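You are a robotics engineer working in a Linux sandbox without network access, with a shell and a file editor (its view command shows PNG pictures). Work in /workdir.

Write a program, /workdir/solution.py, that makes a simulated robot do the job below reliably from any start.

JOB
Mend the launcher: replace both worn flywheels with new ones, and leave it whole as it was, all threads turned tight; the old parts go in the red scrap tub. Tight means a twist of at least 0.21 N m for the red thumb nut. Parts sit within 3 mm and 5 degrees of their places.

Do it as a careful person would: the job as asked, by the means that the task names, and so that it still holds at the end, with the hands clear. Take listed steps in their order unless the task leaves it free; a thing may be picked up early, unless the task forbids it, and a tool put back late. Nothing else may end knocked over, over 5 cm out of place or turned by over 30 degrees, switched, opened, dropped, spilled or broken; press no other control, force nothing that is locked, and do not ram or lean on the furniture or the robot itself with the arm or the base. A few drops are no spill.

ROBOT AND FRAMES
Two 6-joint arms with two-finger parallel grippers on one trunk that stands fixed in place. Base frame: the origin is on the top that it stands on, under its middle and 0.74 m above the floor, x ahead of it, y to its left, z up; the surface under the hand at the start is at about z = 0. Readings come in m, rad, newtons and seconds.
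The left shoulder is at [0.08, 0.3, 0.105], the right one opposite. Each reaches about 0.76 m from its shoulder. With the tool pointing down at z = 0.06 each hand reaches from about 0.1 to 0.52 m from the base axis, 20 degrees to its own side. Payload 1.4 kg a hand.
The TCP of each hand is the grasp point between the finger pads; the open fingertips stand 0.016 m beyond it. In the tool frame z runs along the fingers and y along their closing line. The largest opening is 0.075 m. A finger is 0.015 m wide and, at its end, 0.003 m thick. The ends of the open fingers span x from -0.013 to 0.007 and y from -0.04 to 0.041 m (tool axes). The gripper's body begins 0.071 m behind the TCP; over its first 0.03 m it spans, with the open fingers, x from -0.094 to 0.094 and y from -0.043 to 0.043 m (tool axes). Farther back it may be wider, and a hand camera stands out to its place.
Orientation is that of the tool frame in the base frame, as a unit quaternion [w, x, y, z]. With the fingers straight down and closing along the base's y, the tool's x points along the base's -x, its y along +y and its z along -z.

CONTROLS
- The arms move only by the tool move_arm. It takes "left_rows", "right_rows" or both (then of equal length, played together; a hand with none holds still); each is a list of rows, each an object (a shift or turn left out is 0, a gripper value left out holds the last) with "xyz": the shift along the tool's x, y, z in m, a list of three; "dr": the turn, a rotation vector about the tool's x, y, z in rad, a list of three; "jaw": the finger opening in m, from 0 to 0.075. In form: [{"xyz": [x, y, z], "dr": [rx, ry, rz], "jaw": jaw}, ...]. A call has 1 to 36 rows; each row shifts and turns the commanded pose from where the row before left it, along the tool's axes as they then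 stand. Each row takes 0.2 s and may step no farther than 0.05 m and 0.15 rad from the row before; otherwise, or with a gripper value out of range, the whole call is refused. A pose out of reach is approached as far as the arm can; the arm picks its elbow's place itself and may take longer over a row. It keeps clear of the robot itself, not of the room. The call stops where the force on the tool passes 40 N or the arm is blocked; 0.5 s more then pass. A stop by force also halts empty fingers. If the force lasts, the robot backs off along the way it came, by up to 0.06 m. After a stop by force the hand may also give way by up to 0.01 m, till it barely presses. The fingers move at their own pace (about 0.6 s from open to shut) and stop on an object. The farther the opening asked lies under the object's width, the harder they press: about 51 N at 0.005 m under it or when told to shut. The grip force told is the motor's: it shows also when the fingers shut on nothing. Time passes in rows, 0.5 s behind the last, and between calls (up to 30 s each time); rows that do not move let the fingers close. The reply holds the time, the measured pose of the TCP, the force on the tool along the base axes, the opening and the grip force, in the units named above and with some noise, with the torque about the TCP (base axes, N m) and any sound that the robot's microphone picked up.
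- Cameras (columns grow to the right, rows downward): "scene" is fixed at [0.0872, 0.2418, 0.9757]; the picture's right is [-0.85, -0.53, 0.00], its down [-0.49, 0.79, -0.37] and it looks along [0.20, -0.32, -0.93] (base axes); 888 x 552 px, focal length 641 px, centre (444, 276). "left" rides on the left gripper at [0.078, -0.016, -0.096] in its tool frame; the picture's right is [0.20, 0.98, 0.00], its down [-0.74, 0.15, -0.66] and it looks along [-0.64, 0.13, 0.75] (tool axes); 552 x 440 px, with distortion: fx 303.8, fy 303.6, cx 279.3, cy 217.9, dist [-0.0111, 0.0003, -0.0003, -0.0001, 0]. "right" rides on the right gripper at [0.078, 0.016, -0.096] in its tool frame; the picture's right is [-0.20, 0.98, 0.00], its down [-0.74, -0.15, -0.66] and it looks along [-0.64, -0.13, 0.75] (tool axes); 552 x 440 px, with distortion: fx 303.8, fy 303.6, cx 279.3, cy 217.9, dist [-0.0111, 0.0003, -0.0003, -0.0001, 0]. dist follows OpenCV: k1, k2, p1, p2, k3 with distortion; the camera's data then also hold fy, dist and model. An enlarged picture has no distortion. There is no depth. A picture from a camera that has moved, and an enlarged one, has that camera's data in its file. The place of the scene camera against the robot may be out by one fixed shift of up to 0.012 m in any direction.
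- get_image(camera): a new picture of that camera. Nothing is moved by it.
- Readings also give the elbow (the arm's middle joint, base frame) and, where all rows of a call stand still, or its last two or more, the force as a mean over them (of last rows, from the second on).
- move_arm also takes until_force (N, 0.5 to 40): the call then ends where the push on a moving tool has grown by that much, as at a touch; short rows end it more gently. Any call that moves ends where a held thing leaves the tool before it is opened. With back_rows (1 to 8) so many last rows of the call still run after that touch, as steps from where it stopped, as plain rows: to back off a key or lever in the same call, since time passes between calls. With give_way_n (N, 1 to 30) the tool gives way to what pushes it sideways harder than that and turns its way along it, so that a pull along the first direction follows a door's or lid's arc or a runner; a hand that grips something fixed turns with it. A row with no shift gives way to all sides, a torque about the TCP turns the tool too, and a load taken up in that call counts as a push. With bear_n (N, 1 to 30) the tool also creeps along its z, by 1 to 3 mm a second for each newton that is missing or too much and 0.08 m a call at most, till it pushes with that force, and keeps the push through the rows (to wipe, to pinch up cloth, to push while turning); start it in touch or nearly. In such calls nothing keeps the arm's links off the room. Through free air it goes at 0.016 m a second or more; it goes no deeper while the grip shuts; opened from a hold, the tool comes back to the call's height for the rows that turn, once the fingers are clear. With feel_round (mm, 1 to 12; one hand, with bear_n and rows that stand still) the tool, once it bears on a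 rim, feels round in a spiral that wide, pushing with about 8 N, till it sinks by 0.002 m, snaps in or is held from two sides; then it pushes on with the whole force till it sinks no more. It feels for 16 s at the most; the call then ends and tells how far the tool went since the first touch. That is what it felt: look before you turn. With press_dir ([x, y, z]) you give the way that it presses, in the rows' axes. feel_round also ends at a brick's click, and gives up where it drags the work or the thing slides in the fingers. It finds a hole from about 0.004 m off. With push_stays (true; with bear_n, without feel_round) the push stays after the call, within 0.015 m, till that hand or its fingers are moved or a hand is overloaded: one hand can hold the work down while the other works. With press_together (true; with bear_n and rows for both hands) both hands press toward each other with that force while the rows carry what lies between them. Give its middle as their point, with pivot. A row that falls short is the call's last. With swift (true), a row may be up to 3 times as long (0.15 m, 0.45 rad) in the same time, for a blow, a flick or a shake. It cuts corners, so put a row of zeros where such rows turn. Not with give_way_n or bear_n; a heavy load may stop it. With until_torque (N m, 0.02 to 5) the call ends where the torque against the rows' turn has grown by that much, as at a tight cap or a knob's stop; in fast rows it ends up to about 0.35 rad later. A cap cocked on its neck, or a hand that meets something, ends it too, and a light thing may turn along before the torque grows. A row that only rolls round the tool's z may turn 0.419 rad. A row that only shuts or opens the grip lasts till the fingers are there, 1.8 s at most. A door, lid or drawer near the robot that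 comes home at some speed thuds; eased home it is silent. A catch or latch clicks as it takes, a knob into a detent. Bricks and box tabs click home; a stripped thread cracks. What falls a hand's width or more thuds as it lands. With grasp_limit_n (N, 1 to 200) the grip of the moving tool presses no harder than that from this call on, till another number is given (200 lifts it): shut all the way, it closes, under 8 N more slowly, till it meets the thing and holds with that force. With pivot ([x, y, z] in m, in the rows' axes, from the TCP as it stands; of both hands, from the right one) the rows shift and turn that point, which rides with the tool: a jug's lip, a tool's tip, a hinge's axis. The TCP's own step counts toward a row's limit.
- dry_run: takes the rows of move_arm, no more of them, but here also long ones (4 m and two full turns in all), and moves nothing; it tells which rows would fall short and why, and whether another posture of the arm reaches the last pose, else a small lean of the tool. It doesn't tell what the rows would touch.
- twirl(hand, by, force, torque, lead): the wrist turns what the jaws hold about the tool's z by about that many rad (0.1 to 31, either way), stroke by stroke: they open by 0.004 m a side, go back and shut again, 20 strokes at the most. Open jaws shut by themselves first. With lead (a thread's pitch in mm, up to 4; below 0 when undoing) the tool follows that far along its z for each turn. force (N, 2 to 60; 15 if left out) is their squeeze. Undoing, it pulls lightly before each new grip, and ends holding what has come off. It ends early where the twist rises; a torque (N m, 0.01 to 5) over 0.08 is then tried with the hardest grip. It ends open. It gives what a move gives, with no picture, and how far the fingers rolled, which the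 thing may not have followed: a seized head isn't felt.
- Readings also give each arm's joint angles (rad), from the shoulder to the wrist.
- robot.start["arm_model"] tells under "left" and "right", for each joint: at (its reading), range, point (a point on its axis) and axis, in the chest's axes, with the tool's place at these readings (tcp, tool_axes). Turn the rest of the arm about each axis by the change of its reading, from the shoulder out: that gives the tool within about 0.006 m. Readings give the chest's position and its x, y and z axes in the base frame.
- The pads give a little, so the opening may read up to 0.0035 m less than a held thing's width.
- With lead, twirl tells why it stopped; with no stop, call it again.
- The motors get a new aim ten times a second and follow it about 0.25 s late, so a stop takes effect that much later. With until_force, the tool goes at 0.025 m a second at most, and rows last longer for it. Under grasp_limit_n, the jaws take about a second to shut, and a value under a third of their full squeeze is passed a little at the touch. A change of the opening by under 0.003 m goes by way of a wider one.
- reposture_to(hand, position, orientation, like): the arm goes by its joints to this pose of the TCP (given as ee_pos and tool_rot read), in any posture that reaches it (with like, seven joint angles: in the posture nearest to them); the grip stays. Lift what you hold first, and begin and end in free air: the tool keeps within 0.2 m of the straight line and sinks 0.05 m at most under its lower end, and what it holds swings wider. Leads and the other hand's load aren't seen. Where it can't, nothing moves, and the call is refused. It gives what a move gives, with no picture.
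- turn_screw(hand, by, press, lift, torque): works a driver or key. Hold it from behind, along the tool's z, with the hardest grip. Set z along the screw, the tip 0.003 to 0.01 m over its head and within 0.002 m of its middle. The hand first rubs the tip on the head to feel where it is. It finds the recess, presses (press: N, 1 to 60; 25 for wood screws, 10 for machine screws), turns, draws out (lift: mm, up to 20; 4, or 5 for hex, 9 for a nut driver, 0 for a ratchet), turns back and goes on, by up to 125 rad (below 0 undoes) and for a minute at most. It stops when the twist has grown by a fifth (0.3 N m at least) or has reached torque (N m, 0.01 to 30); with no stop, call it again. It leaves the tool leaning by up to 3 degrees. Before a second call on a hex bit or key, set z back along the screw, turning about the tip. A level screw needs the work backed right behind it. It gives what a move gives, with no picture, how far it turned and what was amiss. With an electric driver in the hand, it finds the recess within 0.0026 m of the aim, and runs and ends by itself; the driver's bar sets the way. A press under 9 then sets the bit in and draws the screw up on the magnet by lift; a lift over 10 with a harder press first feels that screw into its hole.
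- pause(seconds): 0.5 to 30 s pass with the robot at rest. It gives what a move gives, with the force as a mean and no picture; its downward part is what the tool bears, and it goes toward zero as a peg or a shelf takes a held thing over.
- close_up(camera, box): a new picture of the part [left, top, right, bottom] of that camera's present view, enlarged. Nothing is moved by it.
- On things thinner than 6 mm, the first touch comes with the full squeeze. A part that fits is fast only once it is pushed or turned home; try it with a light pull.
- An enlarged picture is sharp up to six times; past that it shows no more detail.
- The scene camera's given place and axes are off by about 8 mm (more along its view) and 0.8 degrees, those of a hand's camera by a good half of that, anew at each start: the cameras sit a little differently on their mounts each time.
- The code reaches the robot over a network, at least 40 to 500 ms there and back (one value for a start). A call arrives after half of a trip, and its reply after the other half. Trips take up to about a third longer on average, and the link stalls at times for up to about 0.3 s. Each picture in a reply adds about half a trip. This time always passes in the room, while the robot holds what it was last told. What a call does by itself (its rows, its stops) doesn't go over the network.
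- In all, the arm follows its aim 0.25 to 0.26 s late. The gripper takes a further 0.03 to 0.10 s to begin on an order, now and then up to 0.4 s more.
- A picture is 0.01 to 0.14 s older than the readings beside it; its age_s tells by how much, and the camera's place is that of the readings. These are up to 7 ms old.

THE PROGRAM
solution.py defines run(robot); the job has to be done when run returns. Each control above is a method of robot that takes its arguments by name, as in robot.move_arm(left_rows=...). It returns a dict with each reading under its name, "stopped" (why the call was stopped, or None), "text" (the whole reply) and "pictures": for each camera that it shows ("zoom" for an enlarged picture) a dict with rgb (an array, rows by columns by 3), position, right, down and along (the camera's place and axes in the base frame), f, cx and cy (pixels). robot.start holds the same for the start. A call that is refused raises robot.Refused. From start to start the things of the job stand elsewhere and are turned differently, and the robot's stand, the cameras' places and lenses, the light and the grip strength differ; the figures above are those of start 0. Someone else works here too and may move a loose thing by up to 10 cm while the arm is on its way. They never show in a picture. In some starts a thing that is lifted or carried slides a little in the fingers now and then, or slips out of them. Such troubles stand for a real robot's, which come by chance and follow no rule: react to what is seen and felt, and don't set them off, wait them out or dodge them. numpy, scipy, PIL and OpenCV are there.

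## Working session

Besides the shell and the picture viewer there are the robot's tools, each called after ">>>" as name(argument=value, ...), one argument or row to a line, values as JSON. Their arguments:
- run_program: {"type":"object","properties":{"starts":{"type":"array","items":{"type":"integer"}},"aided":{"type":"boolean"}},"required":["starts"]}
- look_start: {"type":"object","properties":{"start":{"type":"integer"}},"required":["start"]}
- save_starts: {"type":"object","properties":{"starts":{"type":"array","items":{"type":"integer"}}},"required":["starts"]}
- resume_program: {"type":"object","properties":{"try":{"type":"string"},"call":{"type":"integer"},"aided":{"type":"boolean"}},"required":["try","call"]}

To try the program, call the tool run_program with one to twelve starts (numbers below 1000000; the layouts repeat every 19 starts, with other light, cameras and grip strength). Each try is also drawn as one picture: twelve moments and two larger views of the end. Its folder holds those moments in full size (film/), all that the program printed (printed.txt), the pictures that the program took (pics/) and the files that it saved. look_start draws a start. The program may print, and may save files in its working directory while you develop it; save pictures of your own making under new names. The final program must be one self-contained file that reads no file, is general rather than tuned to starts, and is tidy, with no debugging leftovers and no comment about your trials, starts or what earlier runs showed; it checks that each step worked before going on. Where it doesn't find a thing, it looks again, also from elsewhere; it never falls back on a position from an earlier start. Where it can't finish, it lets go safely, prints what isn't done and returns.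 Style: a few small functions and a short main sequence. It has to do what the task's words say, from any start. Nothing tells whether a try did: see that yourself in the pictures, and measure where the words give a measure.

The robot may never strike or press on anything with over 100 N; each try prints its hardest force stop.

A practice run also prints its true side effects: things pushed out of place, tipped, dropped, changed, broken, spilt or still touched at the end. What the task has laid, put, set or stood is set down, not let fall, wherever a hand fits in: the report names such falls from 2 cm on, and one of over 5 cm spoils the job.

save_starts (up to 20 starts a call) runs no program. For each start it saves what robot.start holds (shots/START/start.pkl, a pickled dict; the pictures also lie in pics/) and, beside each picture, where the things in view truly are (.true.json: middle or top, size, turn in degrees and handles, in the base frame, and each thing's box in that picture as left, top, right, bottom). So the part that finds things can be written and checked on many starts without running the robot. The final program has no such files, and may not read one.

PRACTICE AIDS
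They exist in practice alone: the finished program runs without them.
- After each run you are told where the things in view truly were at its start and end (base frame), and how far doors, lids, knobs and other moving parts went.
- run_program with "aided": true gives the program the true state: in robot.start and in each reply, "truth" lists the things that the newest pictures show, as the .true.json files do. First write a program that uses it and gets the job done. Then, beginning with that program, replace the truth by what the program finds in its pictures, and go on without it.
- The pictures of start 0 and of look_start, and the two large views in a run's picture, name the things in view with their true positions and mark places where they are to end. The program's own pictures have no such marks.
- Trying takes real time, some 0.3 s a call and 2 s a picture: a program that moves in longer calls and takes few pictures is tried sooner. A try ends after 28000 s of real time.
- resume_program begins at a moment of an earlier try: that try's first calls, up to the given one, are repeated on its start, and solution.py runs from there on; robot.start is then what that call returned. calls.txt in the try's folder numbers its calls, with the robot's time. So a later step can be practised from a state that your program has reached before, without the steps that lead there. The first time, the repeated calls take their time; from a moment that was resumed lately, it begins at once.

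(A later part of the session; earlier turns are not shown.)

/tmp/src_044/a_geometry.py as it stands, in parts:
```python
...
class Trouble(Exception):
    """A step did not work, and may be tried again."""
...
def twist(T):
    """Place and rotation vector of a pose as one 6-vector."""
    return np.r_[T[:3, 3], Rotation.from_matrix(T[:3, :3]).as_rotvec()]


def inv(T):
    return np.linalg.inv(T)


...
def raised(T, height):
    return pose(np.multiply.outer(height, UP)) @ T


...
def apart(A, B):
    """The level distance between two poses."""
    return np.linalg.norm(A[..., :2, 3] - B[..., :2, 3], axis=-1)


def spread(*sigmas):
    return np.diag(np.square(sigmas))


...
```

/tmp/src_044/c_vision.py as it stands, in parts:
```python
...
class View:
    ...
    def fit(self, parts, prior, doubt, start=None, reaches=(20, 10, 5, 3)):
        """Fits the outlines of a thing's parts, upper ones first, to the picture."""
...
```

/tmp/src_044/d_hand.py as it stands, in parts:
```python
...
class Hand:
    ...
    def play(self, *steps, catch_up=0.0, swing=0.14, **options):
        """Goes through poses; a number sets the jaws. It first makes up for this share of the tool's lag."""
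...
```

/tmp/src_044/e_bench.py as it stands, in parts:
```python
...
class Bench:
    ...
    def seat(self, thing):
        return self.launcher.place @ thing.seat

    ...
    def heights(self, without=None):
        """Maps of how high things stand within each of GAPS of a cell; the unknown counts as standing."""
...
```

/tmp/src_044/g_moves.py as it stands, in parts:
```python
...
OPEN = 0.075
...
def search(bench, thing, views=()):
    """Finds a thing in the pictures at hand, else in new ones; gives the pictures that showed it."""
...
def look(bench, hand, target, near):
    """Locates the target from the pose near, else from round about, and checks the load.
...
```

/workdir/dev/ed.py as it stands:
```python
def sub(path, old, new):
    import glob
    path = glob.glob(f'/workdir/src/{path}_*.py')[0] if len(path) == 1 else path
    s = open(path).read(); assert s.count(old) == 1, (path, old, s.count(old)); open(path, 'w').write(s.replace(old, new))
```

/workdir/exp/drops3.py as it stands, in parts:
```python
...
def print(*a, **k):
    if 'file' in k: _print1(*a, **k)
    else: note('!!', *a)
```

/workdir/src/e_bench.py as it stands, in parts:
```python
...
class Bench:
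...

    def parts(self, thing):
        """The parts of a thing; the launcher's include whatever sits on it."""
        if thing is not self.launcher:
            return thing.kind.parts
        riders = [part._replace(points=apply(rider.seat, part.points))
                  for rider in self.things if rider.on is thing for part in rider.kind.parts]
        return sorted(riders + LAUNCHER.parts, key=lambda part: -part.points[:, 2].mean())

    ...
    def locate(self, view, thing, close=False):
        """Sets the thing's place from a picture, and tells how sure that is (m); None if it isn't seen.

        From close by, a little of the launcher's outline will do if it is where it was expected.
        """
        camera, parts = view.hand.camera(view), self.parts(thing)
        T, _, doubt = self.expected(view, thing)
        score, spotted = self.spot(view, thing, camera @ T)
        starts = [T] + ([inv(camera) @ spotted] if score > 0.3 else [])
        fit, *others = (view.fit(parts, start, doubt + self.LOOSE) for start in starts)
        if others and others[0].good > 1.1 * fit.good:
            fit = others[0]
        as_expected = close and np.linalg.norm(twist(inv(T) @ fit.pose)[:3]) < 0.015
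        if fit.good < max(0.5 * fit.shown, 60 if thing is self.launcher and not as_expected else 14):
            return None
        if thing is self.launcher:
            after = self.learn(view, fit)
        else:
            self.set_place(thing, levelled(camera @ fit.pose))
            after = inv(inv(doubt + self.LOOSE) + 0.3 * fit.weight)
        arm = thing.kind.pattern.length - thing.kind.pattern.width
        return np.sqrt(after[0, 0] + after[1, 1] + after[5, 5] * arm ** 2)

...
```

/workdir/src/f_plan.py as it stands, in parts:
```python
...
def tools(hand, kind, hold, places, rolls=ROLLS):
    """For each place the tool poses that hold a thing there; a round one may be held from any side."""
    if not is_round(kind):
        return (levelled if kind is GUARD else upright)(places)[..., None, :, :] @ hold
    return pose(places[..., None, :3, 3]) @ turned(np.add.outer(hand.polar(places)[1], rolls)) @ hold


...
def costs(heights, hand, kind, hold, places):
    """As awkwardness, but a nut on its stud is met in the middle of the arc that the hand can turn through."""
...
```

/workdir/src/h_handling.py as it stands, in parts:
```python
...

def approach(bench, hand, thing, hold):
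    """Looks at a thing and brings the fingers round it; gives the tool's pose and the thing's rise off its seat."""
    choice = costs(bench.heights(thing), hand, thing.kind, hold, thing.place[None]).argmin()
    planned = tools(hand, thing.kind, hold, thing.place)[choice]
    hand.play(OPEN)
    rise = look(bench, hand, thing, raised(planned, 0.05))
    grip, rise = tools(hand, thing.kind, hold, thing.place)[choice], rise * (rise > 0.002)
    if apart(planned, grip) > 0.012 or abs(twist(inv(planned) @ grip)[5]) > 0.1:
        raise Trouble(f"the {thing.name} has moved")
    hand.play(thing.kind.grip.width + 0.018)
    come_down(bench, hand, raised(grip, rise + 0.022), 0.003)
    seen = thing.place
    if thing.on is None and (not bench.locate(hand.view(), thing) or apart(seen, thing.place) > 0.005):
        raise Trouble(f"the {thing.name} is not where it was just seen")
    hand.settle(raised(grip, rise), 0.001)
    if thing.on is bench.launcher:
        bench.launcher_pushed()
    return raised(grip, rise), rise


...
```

```bash
cd /workdir; cat src/g_*.py src/d_*.py; sed -n 80,140p runs/046_start20/notes.txt
```

```text
# ---------------------------------------------------------------- moving about and looking

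SAFE_HEIGHT = 0.19
OPEN = 0.075
# Radius, azimuth and roll about an arm's base, counted outward.
SURVEY = [(0.2, 0.6, 1.2), (0.2, 0.6, 0.5), (0.2, 0.6, -0.2), (0.2, 0.1, 0), (0.2, -0.6, 0.9),
          (0.25, -0.8, 0), (0.3, -0.8, -0.9), (0.2, -0.6, -1.2), (0.2, 0, -1.2)]
# Shifts of the hand, backward, sideways and up, for another look at the same thing.
VIEWPOINTS = [(-0.03, 0, 0.03), (0, 0.07, 0.02), (0, -0.07, 0.02), (0.05, 0, 0.05)]


def crossing(hand, goal, height):
    """The level part of a way to the goal: nearly straight, but clear of the arm's base."""
    ends = np.array([hand.tool, goal])
    ends = hand.leaned(raised(ends, np.maximum(0, height - ends[:, 2, 3])))
    (q0, q1), ((r0, r1), (a0, a1)) = hand.joints(ends), hand.polar(ends)
    share = np.linspace(0, 1, 2 + int(max(abs(q1 - q0)) / 0.11))
    way = hand.at(q0 + share[:, None] * (q1 - q0))
    radius, azimuth = hand.polar(way)
    straight = (r0 + share * (r1 - r0)) * np.cos((a1 - a0) / 2) / np.cos((a1 - a0) * (share - 0.5))
    outward = np.maximum(straight, min(r0, r1, 0.22)) - radius
    way[:, :2, 3] += outward[:, None] * np.c_[np.cos(azimuth), np.sin(azimuth)]
    way[:, 2, 3] = np.interp(share, (0, 1), ends[:, 2, 3])
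    return hand.leaned(way)


def column(hand, T, height):
    """The way straight up from T to a height."""
    rises = np.linspace(0, height - T[2, 3], 1 + int(abs(height - T[2, 3]) / 0.03 + 0.9))
    return hand.leaned(raised(T, rises))


def travel(bench, hand, goal):
    """Goes up, across on the lowest clear level, and down to the goal, leaning where it must."""
    points, heights = hand.points(), bench.heights()
    levels = (SAFE_HEIGHT,) if bench.launcher.place is None else (0.07, 0.11, 0.15, 0.17, 0.19, 0.21, 0.23)
    ways = [crossing(hand, goal, height) for height in levels]
    way = min(ways, key=lambda way: tightness(heights, raised(way, -0.025), points).max() + way[:, 2, 3].mean())
    up, down = column(hand, hand.tool, way[0, 2, 3]), column(hand, goal, way[-1, 2, 3])[::-1]
    hand.play(*up[1:], *way[1:], *down[1:], catch_up=0.3)


def come_down(bench, hand, T, within):
    if apart(hand.tool, T) > 0.015:
        travel(bench, hand, raised(T, 0.025))
    hand.settle(T, within)


def park(bench, hand):
    aside = hand.station(0.2, 0.9 * hand.outward, SAFE_HEIGHT)
    if apart(hand.tool, aside) > 0.04:
        travel(bench, hand, aside)


def survey(bench, farther):
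    """Takes pictures of the whole table with each hand in turn."""
    views = []
    for hand in bench.hands:
        park(bench, hand)
    for hand in bench.hands:
        shots = []
        hand.play(OPEN)
        for radius, azimuth, roll in SURVEY:
            travel(bench, hand, hand.station(radius + farther, (azimuth + 4 * farther) * hand.outward,
                                             SAFE_HEIGHT, roll * hand.outward))
            shots.append(hand.shoot())
        if hand.wood is None:
            hand.get_to_know(shots)
        views += [hand.view(shot) for shot in shots]
        park(bench, hand)
    return views


def search(bench, thing, views=()):
    """Finds a thing in the pictures at hand, else in new ones; gives the pictures that showed it."""
    for farther in (0.0, 0.05, -0.04):
        views = views or survey(bench, farther)
        if bench.find(views, thing):
            return views
        views = ()
    raise GiveUp(f"the {thing.name} is not to be found")


def calibrate(bench, hand):
    """Looks at the launcher with the wrist at several rolls, which shows the errors of the hand's readings."""
    radius, azimuth = min(hand.polar(bench.seat(nut)) for nut in bench.nuts)
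    for back, height, roll in ((0.04, 0.19, -0.9), (0.0, 0.17, 0.0), (0.02, 0.175, 0.9)):
        travel(bench, hand, hand.station(min(radius, 0.42) - back, azimuth, height, roll * hand.outward))
        bench.locate(hand.view(), bench.launcher)
    park(bench, hand)


def viewpoints(bench, hand, near):
    """The pose near, then others round about it, as high up as it takes to have room."""
    yield near
    for shift in VIEWPOINTS:
        options = raised(pose(rotate(turned(heading(near)), shift)) @ near, np.arange(0, 0.15, 0.02))
        yield options[tightness(bench.heights(), raised(options, -0.015), hand.points()).argmin()]


def look(bench, hand, target, near):
    """Locates the target from the pose near, else from round about, and checks the load.

    It gives how far the target stands off its seat, if it is on the launcher.
    """
    seated = target is not None and target.on is bench.launcher
    missing = anchor = bench.launcher if seated else target
    for viewpoint in viewpoints(bench, hand, near):
        travel(bench, hand, viewpoint)
        view = hand.view()
        if hand.load:
            hand.check_load(view)
        doubt = bench.locate(view, anchor, close=True) if anchor else 0.0
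        bench.note_table(view)
        if doubt is None:
            continue
        seen = bench.off_seat(view, target) if seated else 0.0
        if seen is None:
            missing = missing and target
            continue
        missing, rise = None, seen
        if doubt < (0.0012 if anchor is bench.launcher else 0.003):
            break
    if missing:
        missing.lost, missing.on = True, None
        raise Trouble(f"the {missing.name} is not where it was")
    return rise


# ---------------------------------------------------------------- hands

STEEPEST = 0.9  # the forward tilt at which the hand still keeps off the table


def camera_pose(picture):
    return framed(picture["position"], [picture["right"], picture["down"], picture["along"]])


def pointing_down(place, yaw=0.0, tilt=0.0):
    """A tool pose with the fingers down and tilted forward about their closing line."""
    return pose(place) @ turned(yaw) @ pose(turn=[0, np.pi - tilt, 0])


def tilt_of(hold):
    return np.arccos(min(1, -hold[2, 2]))


class Hand:
    """An arm with its gripper and camera. It is given true poses, and allows for the errors of its readings."""
    LEANS = np.array(sorted(np.arange(-0.6, 1.2, 0.02), key=abs))

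    def __init__(self, robot, side):
        self.robot, self.side, self.arm = robot, side, Arm(robot.start, side)
        self.outward = 1 if side == "left" else -1
        self.errors = np.zeros(9)  # six joint offsets and a shift of the base
        self.sent = self.wood = None
        self.load = self.hold = None  # what it holds, and the tool's pose in that thing's frame
        self.missed = []  # poses that it did not get to
        self.take(robot.start)
        self.mount = inv(self.arm.forward(self.q)) @ camera_pose(robot.start["pictures"][side])

    def take(self, reply):
        w, *xyz = reply[self.side + "_tool_rot"]
        self.q = self.arm.inverse(pose(reply[self.side + "_ee_pos"], Rotation.from_quat([*xyz, w]).as_rotvec()))
        self.opening, self.twist = reply[self.side + "_width"], reply[self.side + "_moment"][2]
        self.text = reply["text"]

    def at(self, q, errors=None):
        errors = self.errors if errors is None else errors
        return pose(errors[6:]) @ self.arm.forward(q + errors[:6])

    @property
    def tool(self):
        return self.at(self.q)

    def joints(self, T):
        return self.arm.inverse(pose(-self.errors[6:]) @ T) - self.errors[:6]

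    def slack(self, T):
        """How far the pose(s) T keep the joints from their limits; below 0 is out of reach."""
        q = self.joints(T)
        return np.minimum(q - self.arm.low, self.arm.high - q).min(-1)

    def polar(self, T):
        x, y = np.moveaxis(T[..., :2, 3] - self.arm.points[0, :2], -1, 0)
        return np.hypot(x, y), np.arctan2(y, x)

    def clear_of_base(self, T):
        """Whether at the pose(s) T the camera and the backs of the fingers keep off the arm's own base."""
        corners = pose([[0.09, -0.018 * self.outward, -0.11], [0, 0.057, -0.046], [0, -0.057, -0.046]])
        return (self.polar(T[..., None, :, :] @ corners)[0].min(-1) > 0.077) | (T[..., 2, 3] > 0.1)

    def station(self, radius, azimuth, height, roll=0.0, tilt=0.0):
        """A tool pose given about the arm's base."""
        place = self.arm.points[0] * [1, 1, 0] + [radius * np.cos(azimuth), radius * np.sin(azimuth), height]
        return pointing_down(place, azimuth + roll, tilt)

    def leaned(self, T):
        """The pose(s) T, leaned about the TCP as little as it takes to reach them."""
        axis = rotate(turned(self.polar(T)[1]), [0, -1, 0])
        options = about(T[..., None, :3, 3], self.LEANS[:, None] * axis[..., None, :]) @ T[..., None, :, :]
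        best = np.minimum(self.slack(options), 0).argmax(-1)
        return np.take_along_axis(options, best[..., None, None, None], -3)[..., 0, :, :]

    def play(self, *steps, catch_up=0.0, swing=0.14, **options):
        """Goes through poses; a number sets the jaws. It first makes up for this share of the tool's lag."""
        here, rows = self.arm.forward(self.q), []
        sent = here if self.sent is None else self.sent @ pose(*np.split(catch_up * twist(inv(self.sent) @ here), 2))
        for step in steps:
            if np.isscalar(step):
                rows.append({"jaw": float(step)})
                continue
            for T in between(sent, self.arm.forward(self.joints(step)), 0.045, swing):
                shift, turn = np.split(twist(inv(sent) @ T), 2)
                rows.append({"xyz": shift.round(4).tolist(), "dr": turn.round(3).tolist()})  # as the robot rounds them
                sent = sent @ pose(*rows[-1].values())
        self.sent = None
        for first in range(0, len(rows), 36):
            reply = self.robot.move_arm(**{self.side + "_rows": rows[first:first + 36]}, **options)
            self.take(reply)
            if reply["stopped"]:
                raise Stopped(f"the {self.side} hand was stopped ({reply['stopped']})")
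        self.sent = None if "out of reach" in self.text else sent

    def miss(self, T):
        """The shift and turn, in the base axes, that the tool lacks to T."""
        return np.r_[T[:3, 3] - self.tool[:3, 3], twist(T @ inv(self.tool))[3:]]

    def settle(self, T, within):
        """Comes down on T till it is there; always from above, so that friction acts the same way."""
        self.missed.append(T)
        for _ in range(6):
            self.play(raised(T, 0.01), raised(T, 0.004), T, T, T, catch_up=0.7)
            miss = self.miss(T)
            if max(np.linalg.norm(miss[:2]), abs(miss[2]) / 2, *abs(miss[3:]) / 10) < within or miss[2] < -0.012:
                break
        if np.linalg.norm(miss[:2]) > 0.004 or abs(miss[2]) > 0.007:
            raise Trouble(f"the {self.side} hand does not get to its place")
        self.missed.pop()

    def steady_twist(self):
        self.take(self.robot.pause(seconds=0.5))
        return self.twist

    def shoot(self):
        return self.robot.get_image(camera=self.side)["pictures"][self.side], self.q, self.opening

    def get_to_know(self, shots):
        """Learns the camera's colours and how it sits on the gripper."""
        self.wood = wood_colour([picture for picture, _, _ in shots])
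        mounts = [View(picture, self.wood).fit_mount(self.mount, finger_edges(self.side, opening))
                  for picture, _, opening in shots]
        change = np.median([twist(inv(self.mount) @ mount) for mount in mounts], 0)
        self.mount = self.mount @ pose(change[:3], change[3:])

    def view(self, shot=None):
        picture, q, opening = shot or self.shoot()
        view = View(picture, self.wood)
        view.hand, view.q = self, q
        view.cover_fingers(apply(inv(self.mount), finger_edges(self.side, opening)))
        return view

    def points(self):
        """Points on the hand and under its load (tool frame)."""
        load = [apply(inv(self.hold), underside(self.load.kind))] if self.load else []
        return np.vstack([hand_points(self.opening), *load])

    def holds(self, thing):
        return abs(self.opening - thing.kind.grip.width + 0.001) < 0.004

    def check_load(self, view):
        """Measures how the load lies in the fingers, and marks what it hides."""
        parts, T, A = self.load.kind.parts, inv(self.hold @ self.mount), adjoint(self.hold)
        if not self.holds(self.load):
            raise Trouble(f"the {self.load.name} slipped out of the fingers")
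        fit = view.fit(parts, T, A @ spread(0.003, 0.0004, 0.003, 0.015, 0.06, 0.01) @ A.T, reaches=(30, 15, 8, 4, 3))
        seen = inv(self.mount @ fit.pose)
        if fit.good >= max(14, 0.4 * fit.shown) and tilt_of(seen) < STEEPEST:
            self.hold = seen
        view.cover(view.hidden, apply(inv(self.hold @ self.mount), parts[-1].points), 5)

    def camera(self, view, errors=None):
        return self.at(view.q, errors) @ self.mount
[67 157]       r 3 at [388.1 -26.5 214.8] miss [-1.3 -1.3  2.4] [ 0.5 -0.2  0. ] f [-2.  -2.6 -4.3] m 0.0 w 75.1 g 0.1
[67 157]   make_safe done 
[67 157]   plan thumb nut at [394.07   5.15 107.86] left tilt 0.4 relay False
[68 165]       r 15 at [ 185.7 -454.6  190.3] miss [-1.5 -2.  -0.3] [ 0.2  0.2 -0.2] f [ 0.6  1.8 -2.1] m -0.03 w 75.1 g 0.0
[68 165]   pick
[69 166]       l 1 at [184.6 454.1 190.5] miss [0. 0. 0.] [0. 0. 0.] f [-0.2 -1.4 -1.5] m 0.0 w 75.1 g 0.0
[70 170]       l 15 at [391.9  10.6 179.1] miss [-0.8 -2.8 -1. ] [ 0.3 -0.2 -0.3] f [-5.   4.4 -4.3] m 0.05 w 75.1 g 0.2
[71 170]     locate launcher l71 114/182,199/204,196/206 sd=1.0 at [406.33  86.3    0.06] yaw 81.7 lean [-0.2 -0.1] d=[ -5.07 -27.81   0.12] e=[-13.43 -23.24   5.09] [-0.02 -0.29 -0.52]
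[71 170]     off_seat thumb nut 41/43,41/43,41/43 0.1
[71 170] !! Trying again: the thumb nut has moved.
[71 170]   make_safe
[72 172]       l 2 at [391.5   8.9 179.3] miss [ 0.9  1.8 -0.4] [0.  0.1 0.2] f [-1.   1.4 -1.4] m -0.01 w 75.1 g 0.0
[73 174]       l 3 at [392.1   9.6 219.1] miss [ 0.3  1.2 -0.2] [-0.2  0.2  0. ] f [ 3.4 -2.8  2.9] m 0.04 w 75.1 g 0.1
[73 174]   make_safe done 
[73 174]   plan thumb nut at [390.38 -22.08 108.52] right tilt 0.4 relay False
[74 181]       l 15 at [185.3 453.  191.8] miss [-1.   3.8 -1.8] [-0.5  0.3  0.6] f [ 1.2 -0.5  1.4] m 0.05 w 75.1 g 0.1
[74 181]   pick
[75 182]       r 1 at [ 184.5 -455.6  191. ] miss [0. 0. 0.] [0. 0. 0.] f [ 0.   0.2 -1.4] m -0.02 w 75.1 g 0.1
[76 187]       r 15 at [387.2 -25.  181.4] miss [ 0.1  0.4 -2.6] [-0.2  0.1 -0. ] f [-4.9 -5.5 -4.6] m 0.02 w 75.1 g 0.0
[77 187]     locate launcher r77 109/276,241/267,242/267 sd=0.6 at [410.43 113.89  -0.  ] yaw 81.3 lean [ 0.1 -0. ] d=[ 4.17 27.16 -0.02] e=[-18.03  18.49   8.06] [ 0.1  -0.11  0.46]
[77 187]     off_seat thumb nut 38/42,38/42,38/42 -0.1
[77 187] !! Trying again: the thumb nut has moved.
[77 187]   make_safe
[78 189]       r 2 at [387.9 -24.9 181.8] miss [-0.5 -0.4 -0.3] [0.1 0.1 0. ] f [-1.9 -1.8 -1.5] m -0.01 w 75.1 g 0.1
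[79 190]       r 3 at [388.2 -25.1 220.5] miss [-0.7 -0.2  0.9] [ 0.1  0.1 -0.1] f [-1.7 -1.4 -3.2] m -0.03 w 75.1 g 0.0
[79 190]   make_safe done 
[79 190]   plan thumb nut at [393.75   4.95 107.79] left tilt 0.4 relay False
[80 197]       r 15 at [ 185.5 -454.3  189.8] miss [-1.2 -2.2  0.2] [ 0.4 -0.2 -0.3] f [-0.4  0.2 -0.7] m 0.04 w 75.1 g 0.0
[80 197]   pick
[81 198]       l 1 at [185.  453.4 192. ] miss [0. 0. 0.] [0. 0. 0.] f [ 0.2 -0.6 -0.7] m 0.02 w 75.1 g 0.0
[82 203]       l 15 at [390.    7.6 178.2] miss [ 0.8 -0.  -0.2] [0.1 0.1 0.1] f [-4.9  4.4 -4.8] m -0.05 w 75.1 g 0.0
[83 203]     locate launcher l83 112/179,200/206,203/208 sd=1.0 at [406.31  85.48   0.21] yaw 81.6 lean [-0.2 -0.1] d=[ -4.33 -28.36   0.27] e=[-14.3  -23.47   5.28] [-0.01 -0.26 -0.31]
[83 203]     off_seat thumb nut 41/43,41/43,41/43 0.1
[83 203] !! Trying again: the thumb nut has moved.
[83 203]   make_safe
[84 205]       l 2 at [390.4   7.4 178.2] miss [ 0.   0.3 -0.1] [ 0.1 -0.   0.1] f [-3.   2.2 -2.5] m -0.02 w 75.1 g 0.1
[85 206]       l 3 at [391.5   6.2 218.7] miss [-1.1  1.5 -0.7] [-0.   0.1  0.1] f [-2.5  2.5 -2.7] m -0.02 w 75.1 g 0.1
[85 206]   make_safe done 
[85 206]   plan thumb nut at [390.04 -22.96 108.56] right tilt 0.4 relay False
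[86 214]       l 15 at [184.7 454.4 190.8] miss [-0.5  2.3 -0.8] [-0.6 -0.2  0.4] f [1.  0.9 1.9] m -0.04 w 75.1 g 0.1
[86 214]   pick
[87 215]       r 1 at [ 185.  -454.9  189.9] miss [0. 0. 0.] [0. 0. 0.] f [-0.3  1.2 -1.2] m -0.02 w 75.1 g 0.1
[88 219]       r 15 at [386.8 -27.2 179.3] miss [ 0.2  1.8 -0.5] [-0.2  0.3  0.4] f [-2.2 -1.8 -2.5] m 0.07 w 75.1 g 0.0
[89 219]     locate launcher r89 97/280,112/274 sd=None at [406.31  85.48   0.21] yaw 81.6 lean [-0.2 -0.1] d=[ 0.29 -0.66  0.21] e=[-0.2  -0.02 -0.54] [ 0.2   0.05 -0.09]
[90 222]       r 5 at [410.2  -5.3 210.4] miss [-0.2 -0.8 -1.7] [-0.2  0.1  0.1] f [2.7 0.9 1.4] m 0.05 w 75.1 g 0.0
[91 222]     locate launcher r91 231/245,231/245,231/245 sd=0.7 at [412.3  113.5    0.25] yaw 81.3 lean [0.2 0.1] d=[ 5.85 27.97  0.3 ] e=[-19.69  17.29   8.92] [-0.03 -0.09  0.44]
[91 222]     off_seat thumb nut 36/41,36/41,36/41 -0.0
[91 222] !! Trying again: the thumb nut has moved.
[91 222]   make_safe
[92 224]       r 2 at [410.8  -5.7 210.3] miss [-0.1 -0.1  0.2] [ 0.1 -0.1 -0.1] f [-2.2 -1.  -2. ] m 0.02 w 75.1 g 0.0
[93 225]       r 3 at [411.4  -5.1 247.6] miss [-0.8 -0.7  2.8] [ 0.3 -0.  -0. ] f [3.4 1.8 4.2] m -0.01 w 75.1 g 0.1
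[93 225]   make_safe done 
[93 225]   plan thumb nut at [395.68   4.46 107.94] left tilt 0.4 relay False
[94 233]       r 15 at [ 185.9 -455.6  190.4] miss [-1.6 -0.9 -0.4] [ 0.2 -0.  -0.4] f [-1.   2.1 -3.1] m -0.02 w 75.1 g 0.0
[94 233]   pick
[95 234]       l 1 at [184.2 454.6 190.7] miss [0. 0. 0.] [0. 0. 0.] f [ 0.8 -0.1  0.1] m 0.01 w 75.1 g 0.0
[96 238]       l 15 at [394.3   8.1 178.6] miss [-1.5 -1.1 -0.5] [ 0.1  0.  -0.2] f [-4.9  4.3 -5.1] m -0.05 w 75.1 g 0.1
[97 238]     locate launcher l97 108/173,186/198,189/199 sd=1.0 at [406.86  86.1    0.12] yaw 81.5 lean [-0.2 -0.1] d=[ -5.95 -27.06   0.15] e=[-12.31 -23.6    4.6 ] [ 0.02 -0.2  -0.3 ]
[97 238]     off_seat thumb nut 38/44,38/44,38/44 0.1
[97 238] !! Trying again: the thumb nut has moved.
[97 238]   make_safe
```

View /workdir/runs/046_start20/fit_0011_launcher.jpg

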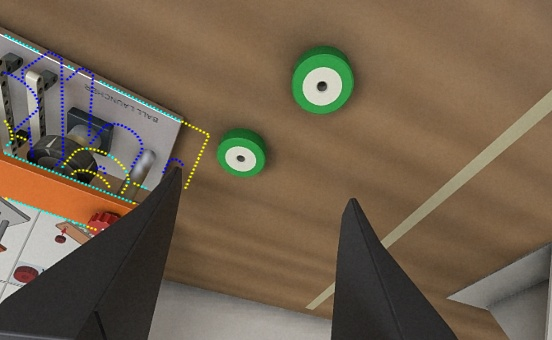

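```bash
cd /workdir; cat > /tmp/g.py <<'E'
import re,glob,numpy as np
for f in sorted(glob.glob('runs/0[34]*/notes.txt')):
    last=None; out=[]; poor=[]
    for l in open(f):
        if 'MOVE 1 ' in l: stage=1
        m=re.search(r'locate launcher (\w)(\d+) (\S+) sd=(\S+) at \[(.*?)\]',l)
        if not m or m[4]=='None': continue
        p=np.array(m[5].split(),float); g,s=map(int,m[3].split(',')[-1].split('/'))
        if g<0.75*s and int(m[2])<56: poor.append(f'{m[1]}{m[2]}:{g}/{s}')
        if last is not None and np.linalg.norm(p[:2]-last[:2])>11: out.append(f'{m[1]}{m[2]}:{np.linalg.norm(p[:2]-last[:2]):.0f}')
        last=p
    if last is not None and (out or poor): print(f.split('/')[1], ' '.join(out[:8]), '| poor', ' '.join(poor))
E
python3 /tmp/g.py; ls runs | wc -l; cat dev/v6.py
```

```text
032_start20  | poor l17:172/234 l46:190/267 r55:184/258
032_start22  | poor r35:148/209 r54:196/271
032_start29  | poor r37:240/323
032_start30  | poor l17:135/187
032_start32  | poor l48:190/259
032_start35  | poor l15:182/246 l46:212/288 l48:183/274
032_start36  | poor l17:155/208 l21:132/180 l46:192/268 r55:165/236
032_start38 r35:17 | poor 
033_start39  | poor l19:181/242 r55:192/268
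033_start42  | poor l15:227/310 l46:242/350
033_start44  | poor l19:216/293 l44:200/276 l46:187/276 r55:183/265
033_start46  | poor r55:192/257
033_start50  | poor l17:150/204 r33:154/210
033_start55  | poor l17:154/211 l21:128/178 l46:200/267 r55:174/247
033_start57 r35:16 | poor l21:87/128
037_start62  | poor l17:121/191
037_start64  | poor l15:243/330
037_start66  | poor l17:134/191 l19:180/271 l21:124/166 r39:109/149
040_start119  | poor l45:247/348
043_start127  | poor r38:73/98
046_start20 l11:16 l15:32 l21:11 r35:25 l44:27 r51:27 l59:29 r65:30 | poor l11:102/174
046_start39 l15:18 | poor l13:163/293 l11:106/176 l13:160/291
046_start43 r289:23 | poor 
046_start57 r37:16 | poor 
148
exec(open('/workdir/dev/base.py').read())
def load(run, n):
    B=Bench(Fake(int(run.split('start')[1]))); st=pickle.load(open(f'/workdir/runs/{run}/state_{n:02d}.pkl','rb'))
    B.state[:],B.doubt,B.bare=st['state'],st['doubt'],st['bare']
    for h,(m,w) in zip(B.hands,st['hands']): h.mount,h.wood=m,w
    for t,(p,s,l,o) in zip(B.things,st['things']): t.place,t.seat,t.lost,t.on=p,s,l,(B.things[o] if o else None)
    return B
def tilt(T): return np.degrees(np.arccos(min(1,T[2,2])))
if __name__=='__main__':
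  for run,n,c0,c1,p,yaw in (('032_start20',3,187,230,(319,58,5),83),('032_start36',3,175,218,(250,200,-2),48),('032_start38',3,174,217,(343,76,-2),81),('032_start22',3,235,278,(386,-305,99),97)):
    B=load(run,n);S=shots(run);print(run)
    P=pose(np.array(p)/1000,np.radians(yaw)*UP)
    for c,s in S.items():
        if c0<c<=c1:
            H=B.hands[s['side']=='right'];v=H.view(s['shot']);cam=H.camera(v);T=inv(cam)@P
            f=v.fit(GUARD.parts,T,B.LOOSE);a=v.fit(GUARD.parts,T,B.ASKEW,reaches=(30,30,20,20,10,5,3))
            if f.shown>20:
                Q=cam@a.pose; sd=np.sqrt(np.diag(inv(inv(B.ASKEW)+0.3*a.weight)))
                print(c,f'{f.good}/{f.shown} t{tilt(cam@f.pose):.0f} | {a.good}/{a.shown}',(Q[:3,3]*1000).round(),np.degrees(twist(inv(upright(Q))@Q)[3:5]).round(1),'sd',np.degrees(sd[3:5]).round(1))
```

```bash
cd /workdir; cp -r src /tmp/src_046; cat > /tmp/e.py <<'E'
exec(open('/workdir/dev/ed.py').read())
sub('e', '''        if fit.good < max(0.5 * fit.shown, 60 if thing is self.launcher and not as_expected else 14):
            return None
''', '''        if fit.good < max(0.5 * fit.shown, 14):
            return None
        if thing is self.launcher and not as_expected and fit.good < max(0.65 * fit.shown, 60):
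            return None
''')
sub('e', '''    def parts(self, thing):
''', '''    def doubt_base(self, hand):
        """Lets the next looks settle anew where this hand's arm stands against the other."""
        first = 6 + 9 * self.hands.index(hand)
        self.doubt[first:first + 2, first:first + 2] += spread(0.008, 0.008)

    def parts(self, thing):
''')
sub('g', '''for nut in bench.nuts)
    for back,''', '''for nut in bench.nuts)
    bench.doubt_base(hand)
    for back,''')
sub('h', '''def approach(bench, hand, thing, hold):
    """Looks at a thing and brings the fingers round it; gives the tool's pose and the thing's rise off its seat."""
    choice = costs(bench.heights(thing), hand, thing.kind, hold, thing.place[None]).argmin()
    planned = tools(hand, thing.kind, hold, thing.place)[choice]
    hand.play(OPEN)
    rise = look(bench, hand, thing, raised(planned, 0.05))
    grip, rise = tools(hand, thing.kind, hold, thing.place)[choice], rise * (rise > 0.002)
    if apart(planned, grip) > 0.012 or abs(twist(inv(planned) @ grip)[5]) > 0.1:
        raise Trouble(f"the {thing.name} has moved")
    hand.play(thing.kind.grip.width + 0.018)
''', '''def find_grip(bench, hand, thing, hold):
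    """Looks at a thing from over its grip, following a small shift; gives the grip and the rise off its seat."""
    for _ in range(3):
        cost = costs(bench.heights(thing), hand, thing.kind, hold, thing.place[None])
        if cost.min() == np.inf:
            break
        planned = tools(hand, thing.kind, hold, thing.place)[cost.argmin()]
        rise = look(bench, hand, thing, raised(planned, 0.05))
        grip = tools(hand, thing.kind, hold, thing.place)[cost.argmin()]
        if apart(planned, grip) < 0.012 and abs(twist(inv(planned) @ grip)[5]) < 0.1:
            return grip, rise * (rise > 0.002)
        if apart(planned, grip) > 0.035:
            break
    raise Trouble(f"the {thing.name} has moved")


def approach(bench, hand, thing, hold):
    """Looks at a thing and brings the fingers round it; gives the tool's pose and the thing's rise off its seat."""
    hand.play(OPEN)
    grip, rise = find_grip(bench, hand, thing, hold)
    hand.play(thing.kind.grip.width + 0.018)
''')
E
python3 /tmp/e.py; cat dev/base.py; cat dev/debug.py; cat exp/drops3.py
```

```text
import pickle,sys,time,glob
for f in sorted(glob.glob('/workdir/src/*.py')): exec(compile(open(f).read(),f,'exec'))
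np.set_printoptions(precision=3,suppress=True,linewidth=200)
def draw(view,T,parts,im=None):
    if im is None:
        im=view.image.astype(np.uint8);im[view.hidden>0]=im[view.hidden>0]//2+np.uint8([0,0,50])
    hidden=view.hidden.copy()
    for p in parts:
        e,u,n=view.outline(apply(T,p.points),hidden);view.cover(hidden,apply(T,p.points))
        ok=np.zeros(len(u),bool)
        if p.inside and len(u):
            w,ok=view.borders(p,u,n,3);ok&=np.linalg.norm(w-u,axis=1)<1.2
        for a,o in zip(u,ok): cv2.circle(im,tuple(np.rint(a*16).astype(int).tolist()),12,((0,255,255) if o else (255,255,0)) if p.inside else (0,0,255),-1,cv2.LINE_AA,4)
    return im
class Fake:
    def __init__(s,n): s.start=pickle.load(open(f'/workdir/shots/{n%19}/start.pkl','rb'))
def grid(ims,cols,path='/tmp/a.png'):
    ims=list(ims)
    while len(ims)%cols: ims.append(ims[0]*0)
    cv2.imwrite(path,np.vstack([np.hstack(ims[i:i+cols]) for i in range(0,len(ims),cols)])[...,::-1])
def shots(run):
    out=[]
    with open(f'/workdir/runs/{run}/shots.pkl','rb') as f:
        while True:
            try: out.append(pickle.load(f))
            except EOFError: return {s['call']:s for s in out}
PAL=dict(orange=(255,150,0),red=(220,0,0),green=(0,200,0),wood=(150,110,60),light=(255,255,255),dark=(30,30,90))
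def classes(view):
    im=np.zeros(view.image.shape,np.uint8)
    for k,c in PAL.items():
        if k in view.colours: im[view.colours[k]]=c
    return im


# ======== dev logging
import pickle as _pk, time as _time, functools as _ft
np.set_printoptions(precision=2, suppress=True, linewidth=220)
_S = dict(t=0, n=0, truth=None, calls=0, bench=None, t0=_time.time())
def note(*a):
    with open('notes.txt', 'a') as f: print(f"[{_S['calls']} {_S['t']:.0f}]", *a, file=f)
class _Robot:
    def __init__(s, r): s._r = r; s.start = r.start; s.Refused = r.Refused
    def __getattr__(s, k):
        f = getattr(s._r, k)
        def g(*a, **kw):
            r = f(*a, **kw); _S['calls'] += 1; _S['t'] = r.get('t', _S['t']); _S['truth'] = r.get('truth', _S['truth']); _S['last'] = r
            extra = [l for l in r['text'].split('\n') if not l.startswith(('left_', 'right_', 'chest', 't:', 'stops so far', 'left joints', 'right joints'))]
            if k != 'get_image' and (extra or r['stopped']): note('      reply', r['stopped'], ' | '.join(extra)[:260])
            return r
        return g
def _truth(*names):
    return ' '.join(f"<{t['name'][:5]} {np.array(t.get('centre', t.get('top'))) * 1000} {t['yaw']} {t.get('tilt')}>" for t in _S['truth'] or [] if any(n in t['name'] for n in names))
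def _changes():
    now = {f"<{t['name'].replace('red ', '')[:5]} {' '.join(str(round(v * 1000)) for v in t.get('centre', t.get('top')))} y{t['yaw']:.0f} t{t.get('tilt')}>" for t in _S['truth'] or []}
    new = now - _S.setdefault('seen', set()); _S['seen'] |= now
    return ' '.join(sorted(new))
def _draw(view, T, parts, tag):
    im = view.image.astype(np.uint8); hidden = view.hidden.copy()
    for p in parts:
        e, u, n = view.outline(apply(T, p.points), hidden); view.cover(hidden, apply(T, p.points)); ok = np.zeros(len(u), bool)
        if p.inside and len(u):
            w, ok = view.borders(p, u, n, 3); ok &= np.linalg.norm(w - u, axis=1) < 1.2
        for a, o in zip(u, ok): cv2.circle(im, tuple(np.rint(a * 16).astype(int).tolist()), 10, ((0, 255, 255) if o else (255, 255, 0)) if p.inside else (0, 0, 255), -1, cv2.LINE_AA, 4)
    cv2.imwrite(f"fit_{getattr(view, 'call', 0):04d}_{tag}.jpg", im[:340, :, ::-1])
def _wrap(owner, name, after=None, before=None):
    f = getattr(owner, name) if owner else globals()[name]
    @_ft.wraps(f)
    def g(*a, **k):
        pre = before(*a, **k) if before else None
        r = f(*a, **k)
        if after: after(r, pre, *a, **k)
        return r
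    setattr(owner, name, g) if owner else globals().__setitem__(name, g)
def _mm(T): return T[:3, 3] * 1000
def _fit(r, pre, view, *a, **k): _S['fits'] = _S.get('fits', []) + [f'{r.good}/{r.shown}']
_wrap(View, 'fit', _fit)
def _fits():
    f = _S.get('fits', []); _S['fits'] = []; return ','.join(f)
def _view(r, pre, hand, shot=None):
    r.call = _S['calls'] if shot is None else shot[0].get('call', 0)
_wrap(Hand, 'view', _view)
def _shoot(r, pre, hand):
    r[0]['call'] = _S['calls']
    with open('shots.pkl', 'ab') as f: _pk.dump(dict(call=_S['calls'], side=hand.side, shot=r, errors=hand.errors.copy(), mount=hand.mount, wood=hand.wood, hold=hand.hold, load=hand.load and hand.load.name, truth=_S['truth']), f)
_wrap(Hand, 'shoot', _shoot)
def _loc(r, pre, bench, view, thing, **k):
    fits = _fits()
    if r is None and view.call != _S['calls']: return
    P = inv(view.hand.camera(view)) @ thing.place; e = adjoint(view.hand.mount @ pre) @ twist(inv(pre) @ P)
    d = _mm(thing.place) - _mm(view.hand.camera(view) @ pre)
    note(f"    locate {thing.name} {view.hand.side[0]}{view.call} {fits} sd={r and round(r * 1000, 1)} at {_mm(thing.place)} yaw {np.degrees(heading(thing.place)):.1f} lean {np.degrees(thing.place[2, :2]).round(1)} d={d}" + (f" e={e[:3] * 1000} {np.degrees(e[3:])}" if thing.kind is LAUNCHER else ''))
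    _draw(view, P, bench.parts(thing), thing.name.split()[0] + ('' if r else '_no'))
_wrap(Bench, 'locate', _loc, lambda bench, view, thing, **k: (_fits(), bench.expected(view, thing)[0])[1])
def _cl(r, pre, hand, view):
    old, hidden = pre; d = twist(inv(old) @ hand.hold); c = _mm(inv(hand.hold)) - _mm(inv(old))
    note(f"    load {hand.load.name} {_fits()} shift {c} turn {np.degrees(-d[3:])}")
    keep, view.hidden = view.hidden, hidden; _draw(view, inv(hand.hold @ hand.mount), hand.load.kind.parts, 'held'); view.hidden = keep
_wrap(Hand, 'check_load', _cl, lambda hand, view: (_fits(), (hand.hold, view.hidden.copy()))[1])
_wrap(Bench, 'off_seat', lambda r, pre, b, v, t: note(f"    off_seat {t.name} {_fits()} {r and round(r * 1000, 1)}"))
def _play(r, pre, hand, *steps, **k):
    P = [s for s in steps if not np.isscalar(s)]; m = hand.miss(P[-1]) if P else np.zeros(6); L = _S['last']
    note(f"      {hand.side[0]} {len(steps)} at {_mm(hand.tool).round(1)} miss {(m[:3] * 1000).round(1)} {np.degrees(m[3:]).round(1)} f {np.array(L[hand.side + '_contact_force'])} m {hand.twist} w {hand.opening * 1000:.1f} g {L[hand.side + '_grip_force']}")
_wrap(Hand, 'play', _play)
_wrap(Hand, 'steady_twist', lambda r, pre, h: note('    twist', round(r, 3), 'first', pre, 'last', h.twist, _truth('nut')), lambda h: h.twist)
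for _n in ('unscrew', 'screw', 'turn_tight'):
    _wrap(Spanner, _n, (lambda n: lambda r, pre, s: note(f"  {n} done {r if n == 'turn_tight' else ''} turns {s.turns:.1f}", _changes()))(_n), (lambda n: lambda s: note(f"  {n} turns {s.turns:.1f} arc {s.low:.1f} {s.high:.1f}", _changes()))(_n))
_wrap(None, 'plan', lambda r, pre, b, t, *a: note(f"  plan {t.name} at {_mm(t.place)} {r[0].side} tilt {tilt_of(r[1]):.1f} relay {r[2] is not None}"))
_wrap(None, 'plan_drag', lambda r, pre, b, t: note('!! DRAG', t.name, r[0].side, 'tilt', round(tilt_of(r[1]), 1), (r[2] * 1000).round()))
for _n in ('pick', 'draw_out', 'turn_up', 'set_down', 'mount', 'slide_on', 'calibrate', 'survey', 'make_safe', 'let_go'):
    _wrap(None, _n, (lambda n: lambda r, pre, *a, **k: note(f"  {n} done", _changes()))(_n), (lambda n: lambda *a, **k: note(f"  {n}"))(_n))
def _dump(bench, step, thing):
    note(f"MOVE {_S['n']} {step.__name__} {thing.name}  real {_time.time() - _S['t0']:.0f}")
    st = dict(state=bench.state, doubt=bench.doubt, bare=bench.bare, hands=[(h.mount, h.wood) for h in bench.hands], calls=_S['calls'],
              things=[(t.place, t.seat, t.lost, t.on and bench.things.index(t.on)) for t in bench.things], new=[bench.things.index(t) for t in bench.new])
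    _pk.dump(st, open(f"state_{_S['n']:02d}.pkl", 'wb')); _S['n'] += 1
_wrap(None, 'persist', None, _dump)
_wrap(None, 'started', lambda r, pre, b, h: note('    started', r, (apply(inv(b.launcher.place @ h.load.seat) @ h.tool @ inv(h.hold), underside(h.load.kind))[:, 2].max() * 1000 - h.load.kind.grip.entry * 1000).round(1)))
def print(*a, _p=print, **k):
    if 'file' not in k: note('!!', *a)
    _p(*a, **k)
_run = run
def run(robot):
    import traceback
    try: _run(_Robot(robot))
    except Exception:
        note(traceback.format_exc()); print(traceback.format_exc()[-500:])
    note('END real', round(_time.time() - _S['t0']))
def _restore(robot, run, n, start=None):
    """Bench as it was before step n of a run."""
    s0 = _pk.load(open(f'/workdir/shots/{start if start is not None else int(run.split("start")[1]) % 19}/start.pkl', 'rb'))
    now = dict(robot.start); robot.start = s0
    bench = Bench(robot); st = _pk.load(open(f'/workdir/runs/{run}/state_{n:02d}.pkl', 'rb'))
    bench.state[:], bench.doubt, bench.bare = st['state'], st['doubt'], st['bare']
    for h, (m, w) in zip(bench.hands, st['hands']): h.mount, h.wood = m, w
    for t, (p, s, l, o) in zip(bench.things, st['things']): t.place, t.seat, t.lost, t.on = p, s, l, (bench.things[o] if o else None)
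    r = robot.pause(seconds=0.5)
    for h in bench.hands: h.take(r)
    return bench
def _rel(bench, hand):
    """True and believed offset of the load from its seat, in the tool's heading frame (mm), and yaw."""
    t = hand.load; tr = _S['truth'] or []; est = inv(bench.launcher.place @ t.seat) @ hand.tool @ inv(hand.hold)
    est_xy = rotate(turned(heading(bench.launcher.place) - heading(hand.tool)), est[:3, 3]) * 1000
    L = [x for x in tr if x['name'] == 'launcher base']; here = (hand.tool @ inv(hand.hold))[:3, 3]
    M = [x for x in tr if x['name'].endswith(t.name) and np.linalg.norm(np.array(x['centre']) - here) < 0.03]
    if not L or not M: return f'est {est_xy}'
    yaw = np.radians(L[0]['yaw']); yaw += np.pi * (np.cos(yaw - heading(bench.launcher.place)) < 0)
    seat = pose(np.array(L[0]['centre']) * [1, 1, 0], yaw * UP) @ t.seat
    d = rotate(turned(-heading(hand.tool)), np.array(M[0]['centre']) - seat[:3, 3] - UP * {'thumb nut': 0.007, 'guard': 0.004}.get(t.name, 0.01)) * 1000
    return f"{t.name[:3]} {hand.side[0]} tilt {tilt_of(hand.hold):.1f} true {d[0]:.1f} {d[1]:.1f} {d[2]:.1f} est {est_xy[0]:.1f} {est_xy[1]:.1f} {est_xy[2]:.1f} lean {M[0].get('tilt')} dyaw {(M[0]['yaw'] - L[0]['yaw'] + 90) % 180 - 90 if t.kind is GUARD else 0}"
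_wrap(None, 'come_down', lambda r, pre, b, h, T, w: note('    REL', _rel(b, h)) if w < 0.0008 else None)
def _post(k): return [x is k for x in POSTURES[k.name]].index(True)
_wrap(Bench, 'find_loose', lambda r, pre, b, v, t: (_fits(), note('!! FIND', t.name, r, 'posture', _post(t.kind), {k: max([round(f[1]) for f in getattr(b, 'found', []) if _post(f[2]) == k], default=None) for k in range(len(POSTURES[t.name]))}, _mm(t.place).round(), round(np.degrees(heading(t.place))), round(np.degrees(np.arccos(min(1, t.place[2, 2])))), t.on and t.on.name)))
import random as _rnd
_R = _rnd.Random(); _D = dict(left=None, n=0, per={})
_PROB = dict(guard=1.0, other=0.35)
def _arm_drop(r, pre, bench, hand, thing, hold):
    k = _D['per'].get(_S['n'], 0)
    _D['left'] = None; _D['b'] = bench
    if k < 1 and (thing.kind is GUARD or thing.on is bench.launcher or is_seat(pose(hand.tool[:3, 3]))) and _R.random() < _PROB['guard' if thing.kind is GUARD else 'other']:
        _D['left'] = 1; _D['r'] = _R.uniform(0.005, 0.09) if thing.kind is GUARD else _R.uniform(0.06, 0.085)
_wrap(None, 'pick', _arm_drop)
_play0 = Hand.play
def _play_drop(hand, *steps, **k):
    if hand.load is not None and _D['left'] is not None and not any(np.isscalar(s) for s in steps):
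        d = np.array([abs((inv(_D['b'].launcher.place) @ s_ @ inv(hand.hold))[1, 3]) for s_ in steps]) - _D['r']
        cross = np.flatnonzero(d[:-1] * d[1:] <= 0)
        if len(cross):
            n = int(cross[0]) + 1 + _R.randint(0, 1); _D['left'] = None; _D['per'][_S['n']] = _D['per'].get(_S['n'], 0) + 1
            if n: _play0(hand, *steps[:n], **k)
            _play0(hand, min(OPEN, hand.opening + 0.012)); _play0(hand, hand.tool, hand.tool, hand.tool, hand.tool); hand.robot.get_image(camera='scene')
            note('!! DROP', hand.load.name, 'from', _mm(hand.tool).round(), _truth(hand.load.name, 'launcher b'))
            hand.opening = 0.06 if hand.load.kind is not NUT else 0.045
            raise Stopped('induced drop')
    return _play0(hand, *steps, **k)
Hand.play = _play_drop
def _run(robot):
    bench = Bench(robot); g = bench.guard
    for s in [(get_bearings, bench.launcher), *((set_aside, t) for t in (*bench.nuts, g)), (scrap, bench.worn[0]), (fit_on, g)]:
        try: persist(bench, *s)
        except GiveUp as e: print('Stopping', e); break
    note('!! END', _truth('guard', 'base'))
_print1 = print
def print(*a, **k):
    if 'file' in k: _print1(*a, **k)
    else: note('!!', *a)
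```

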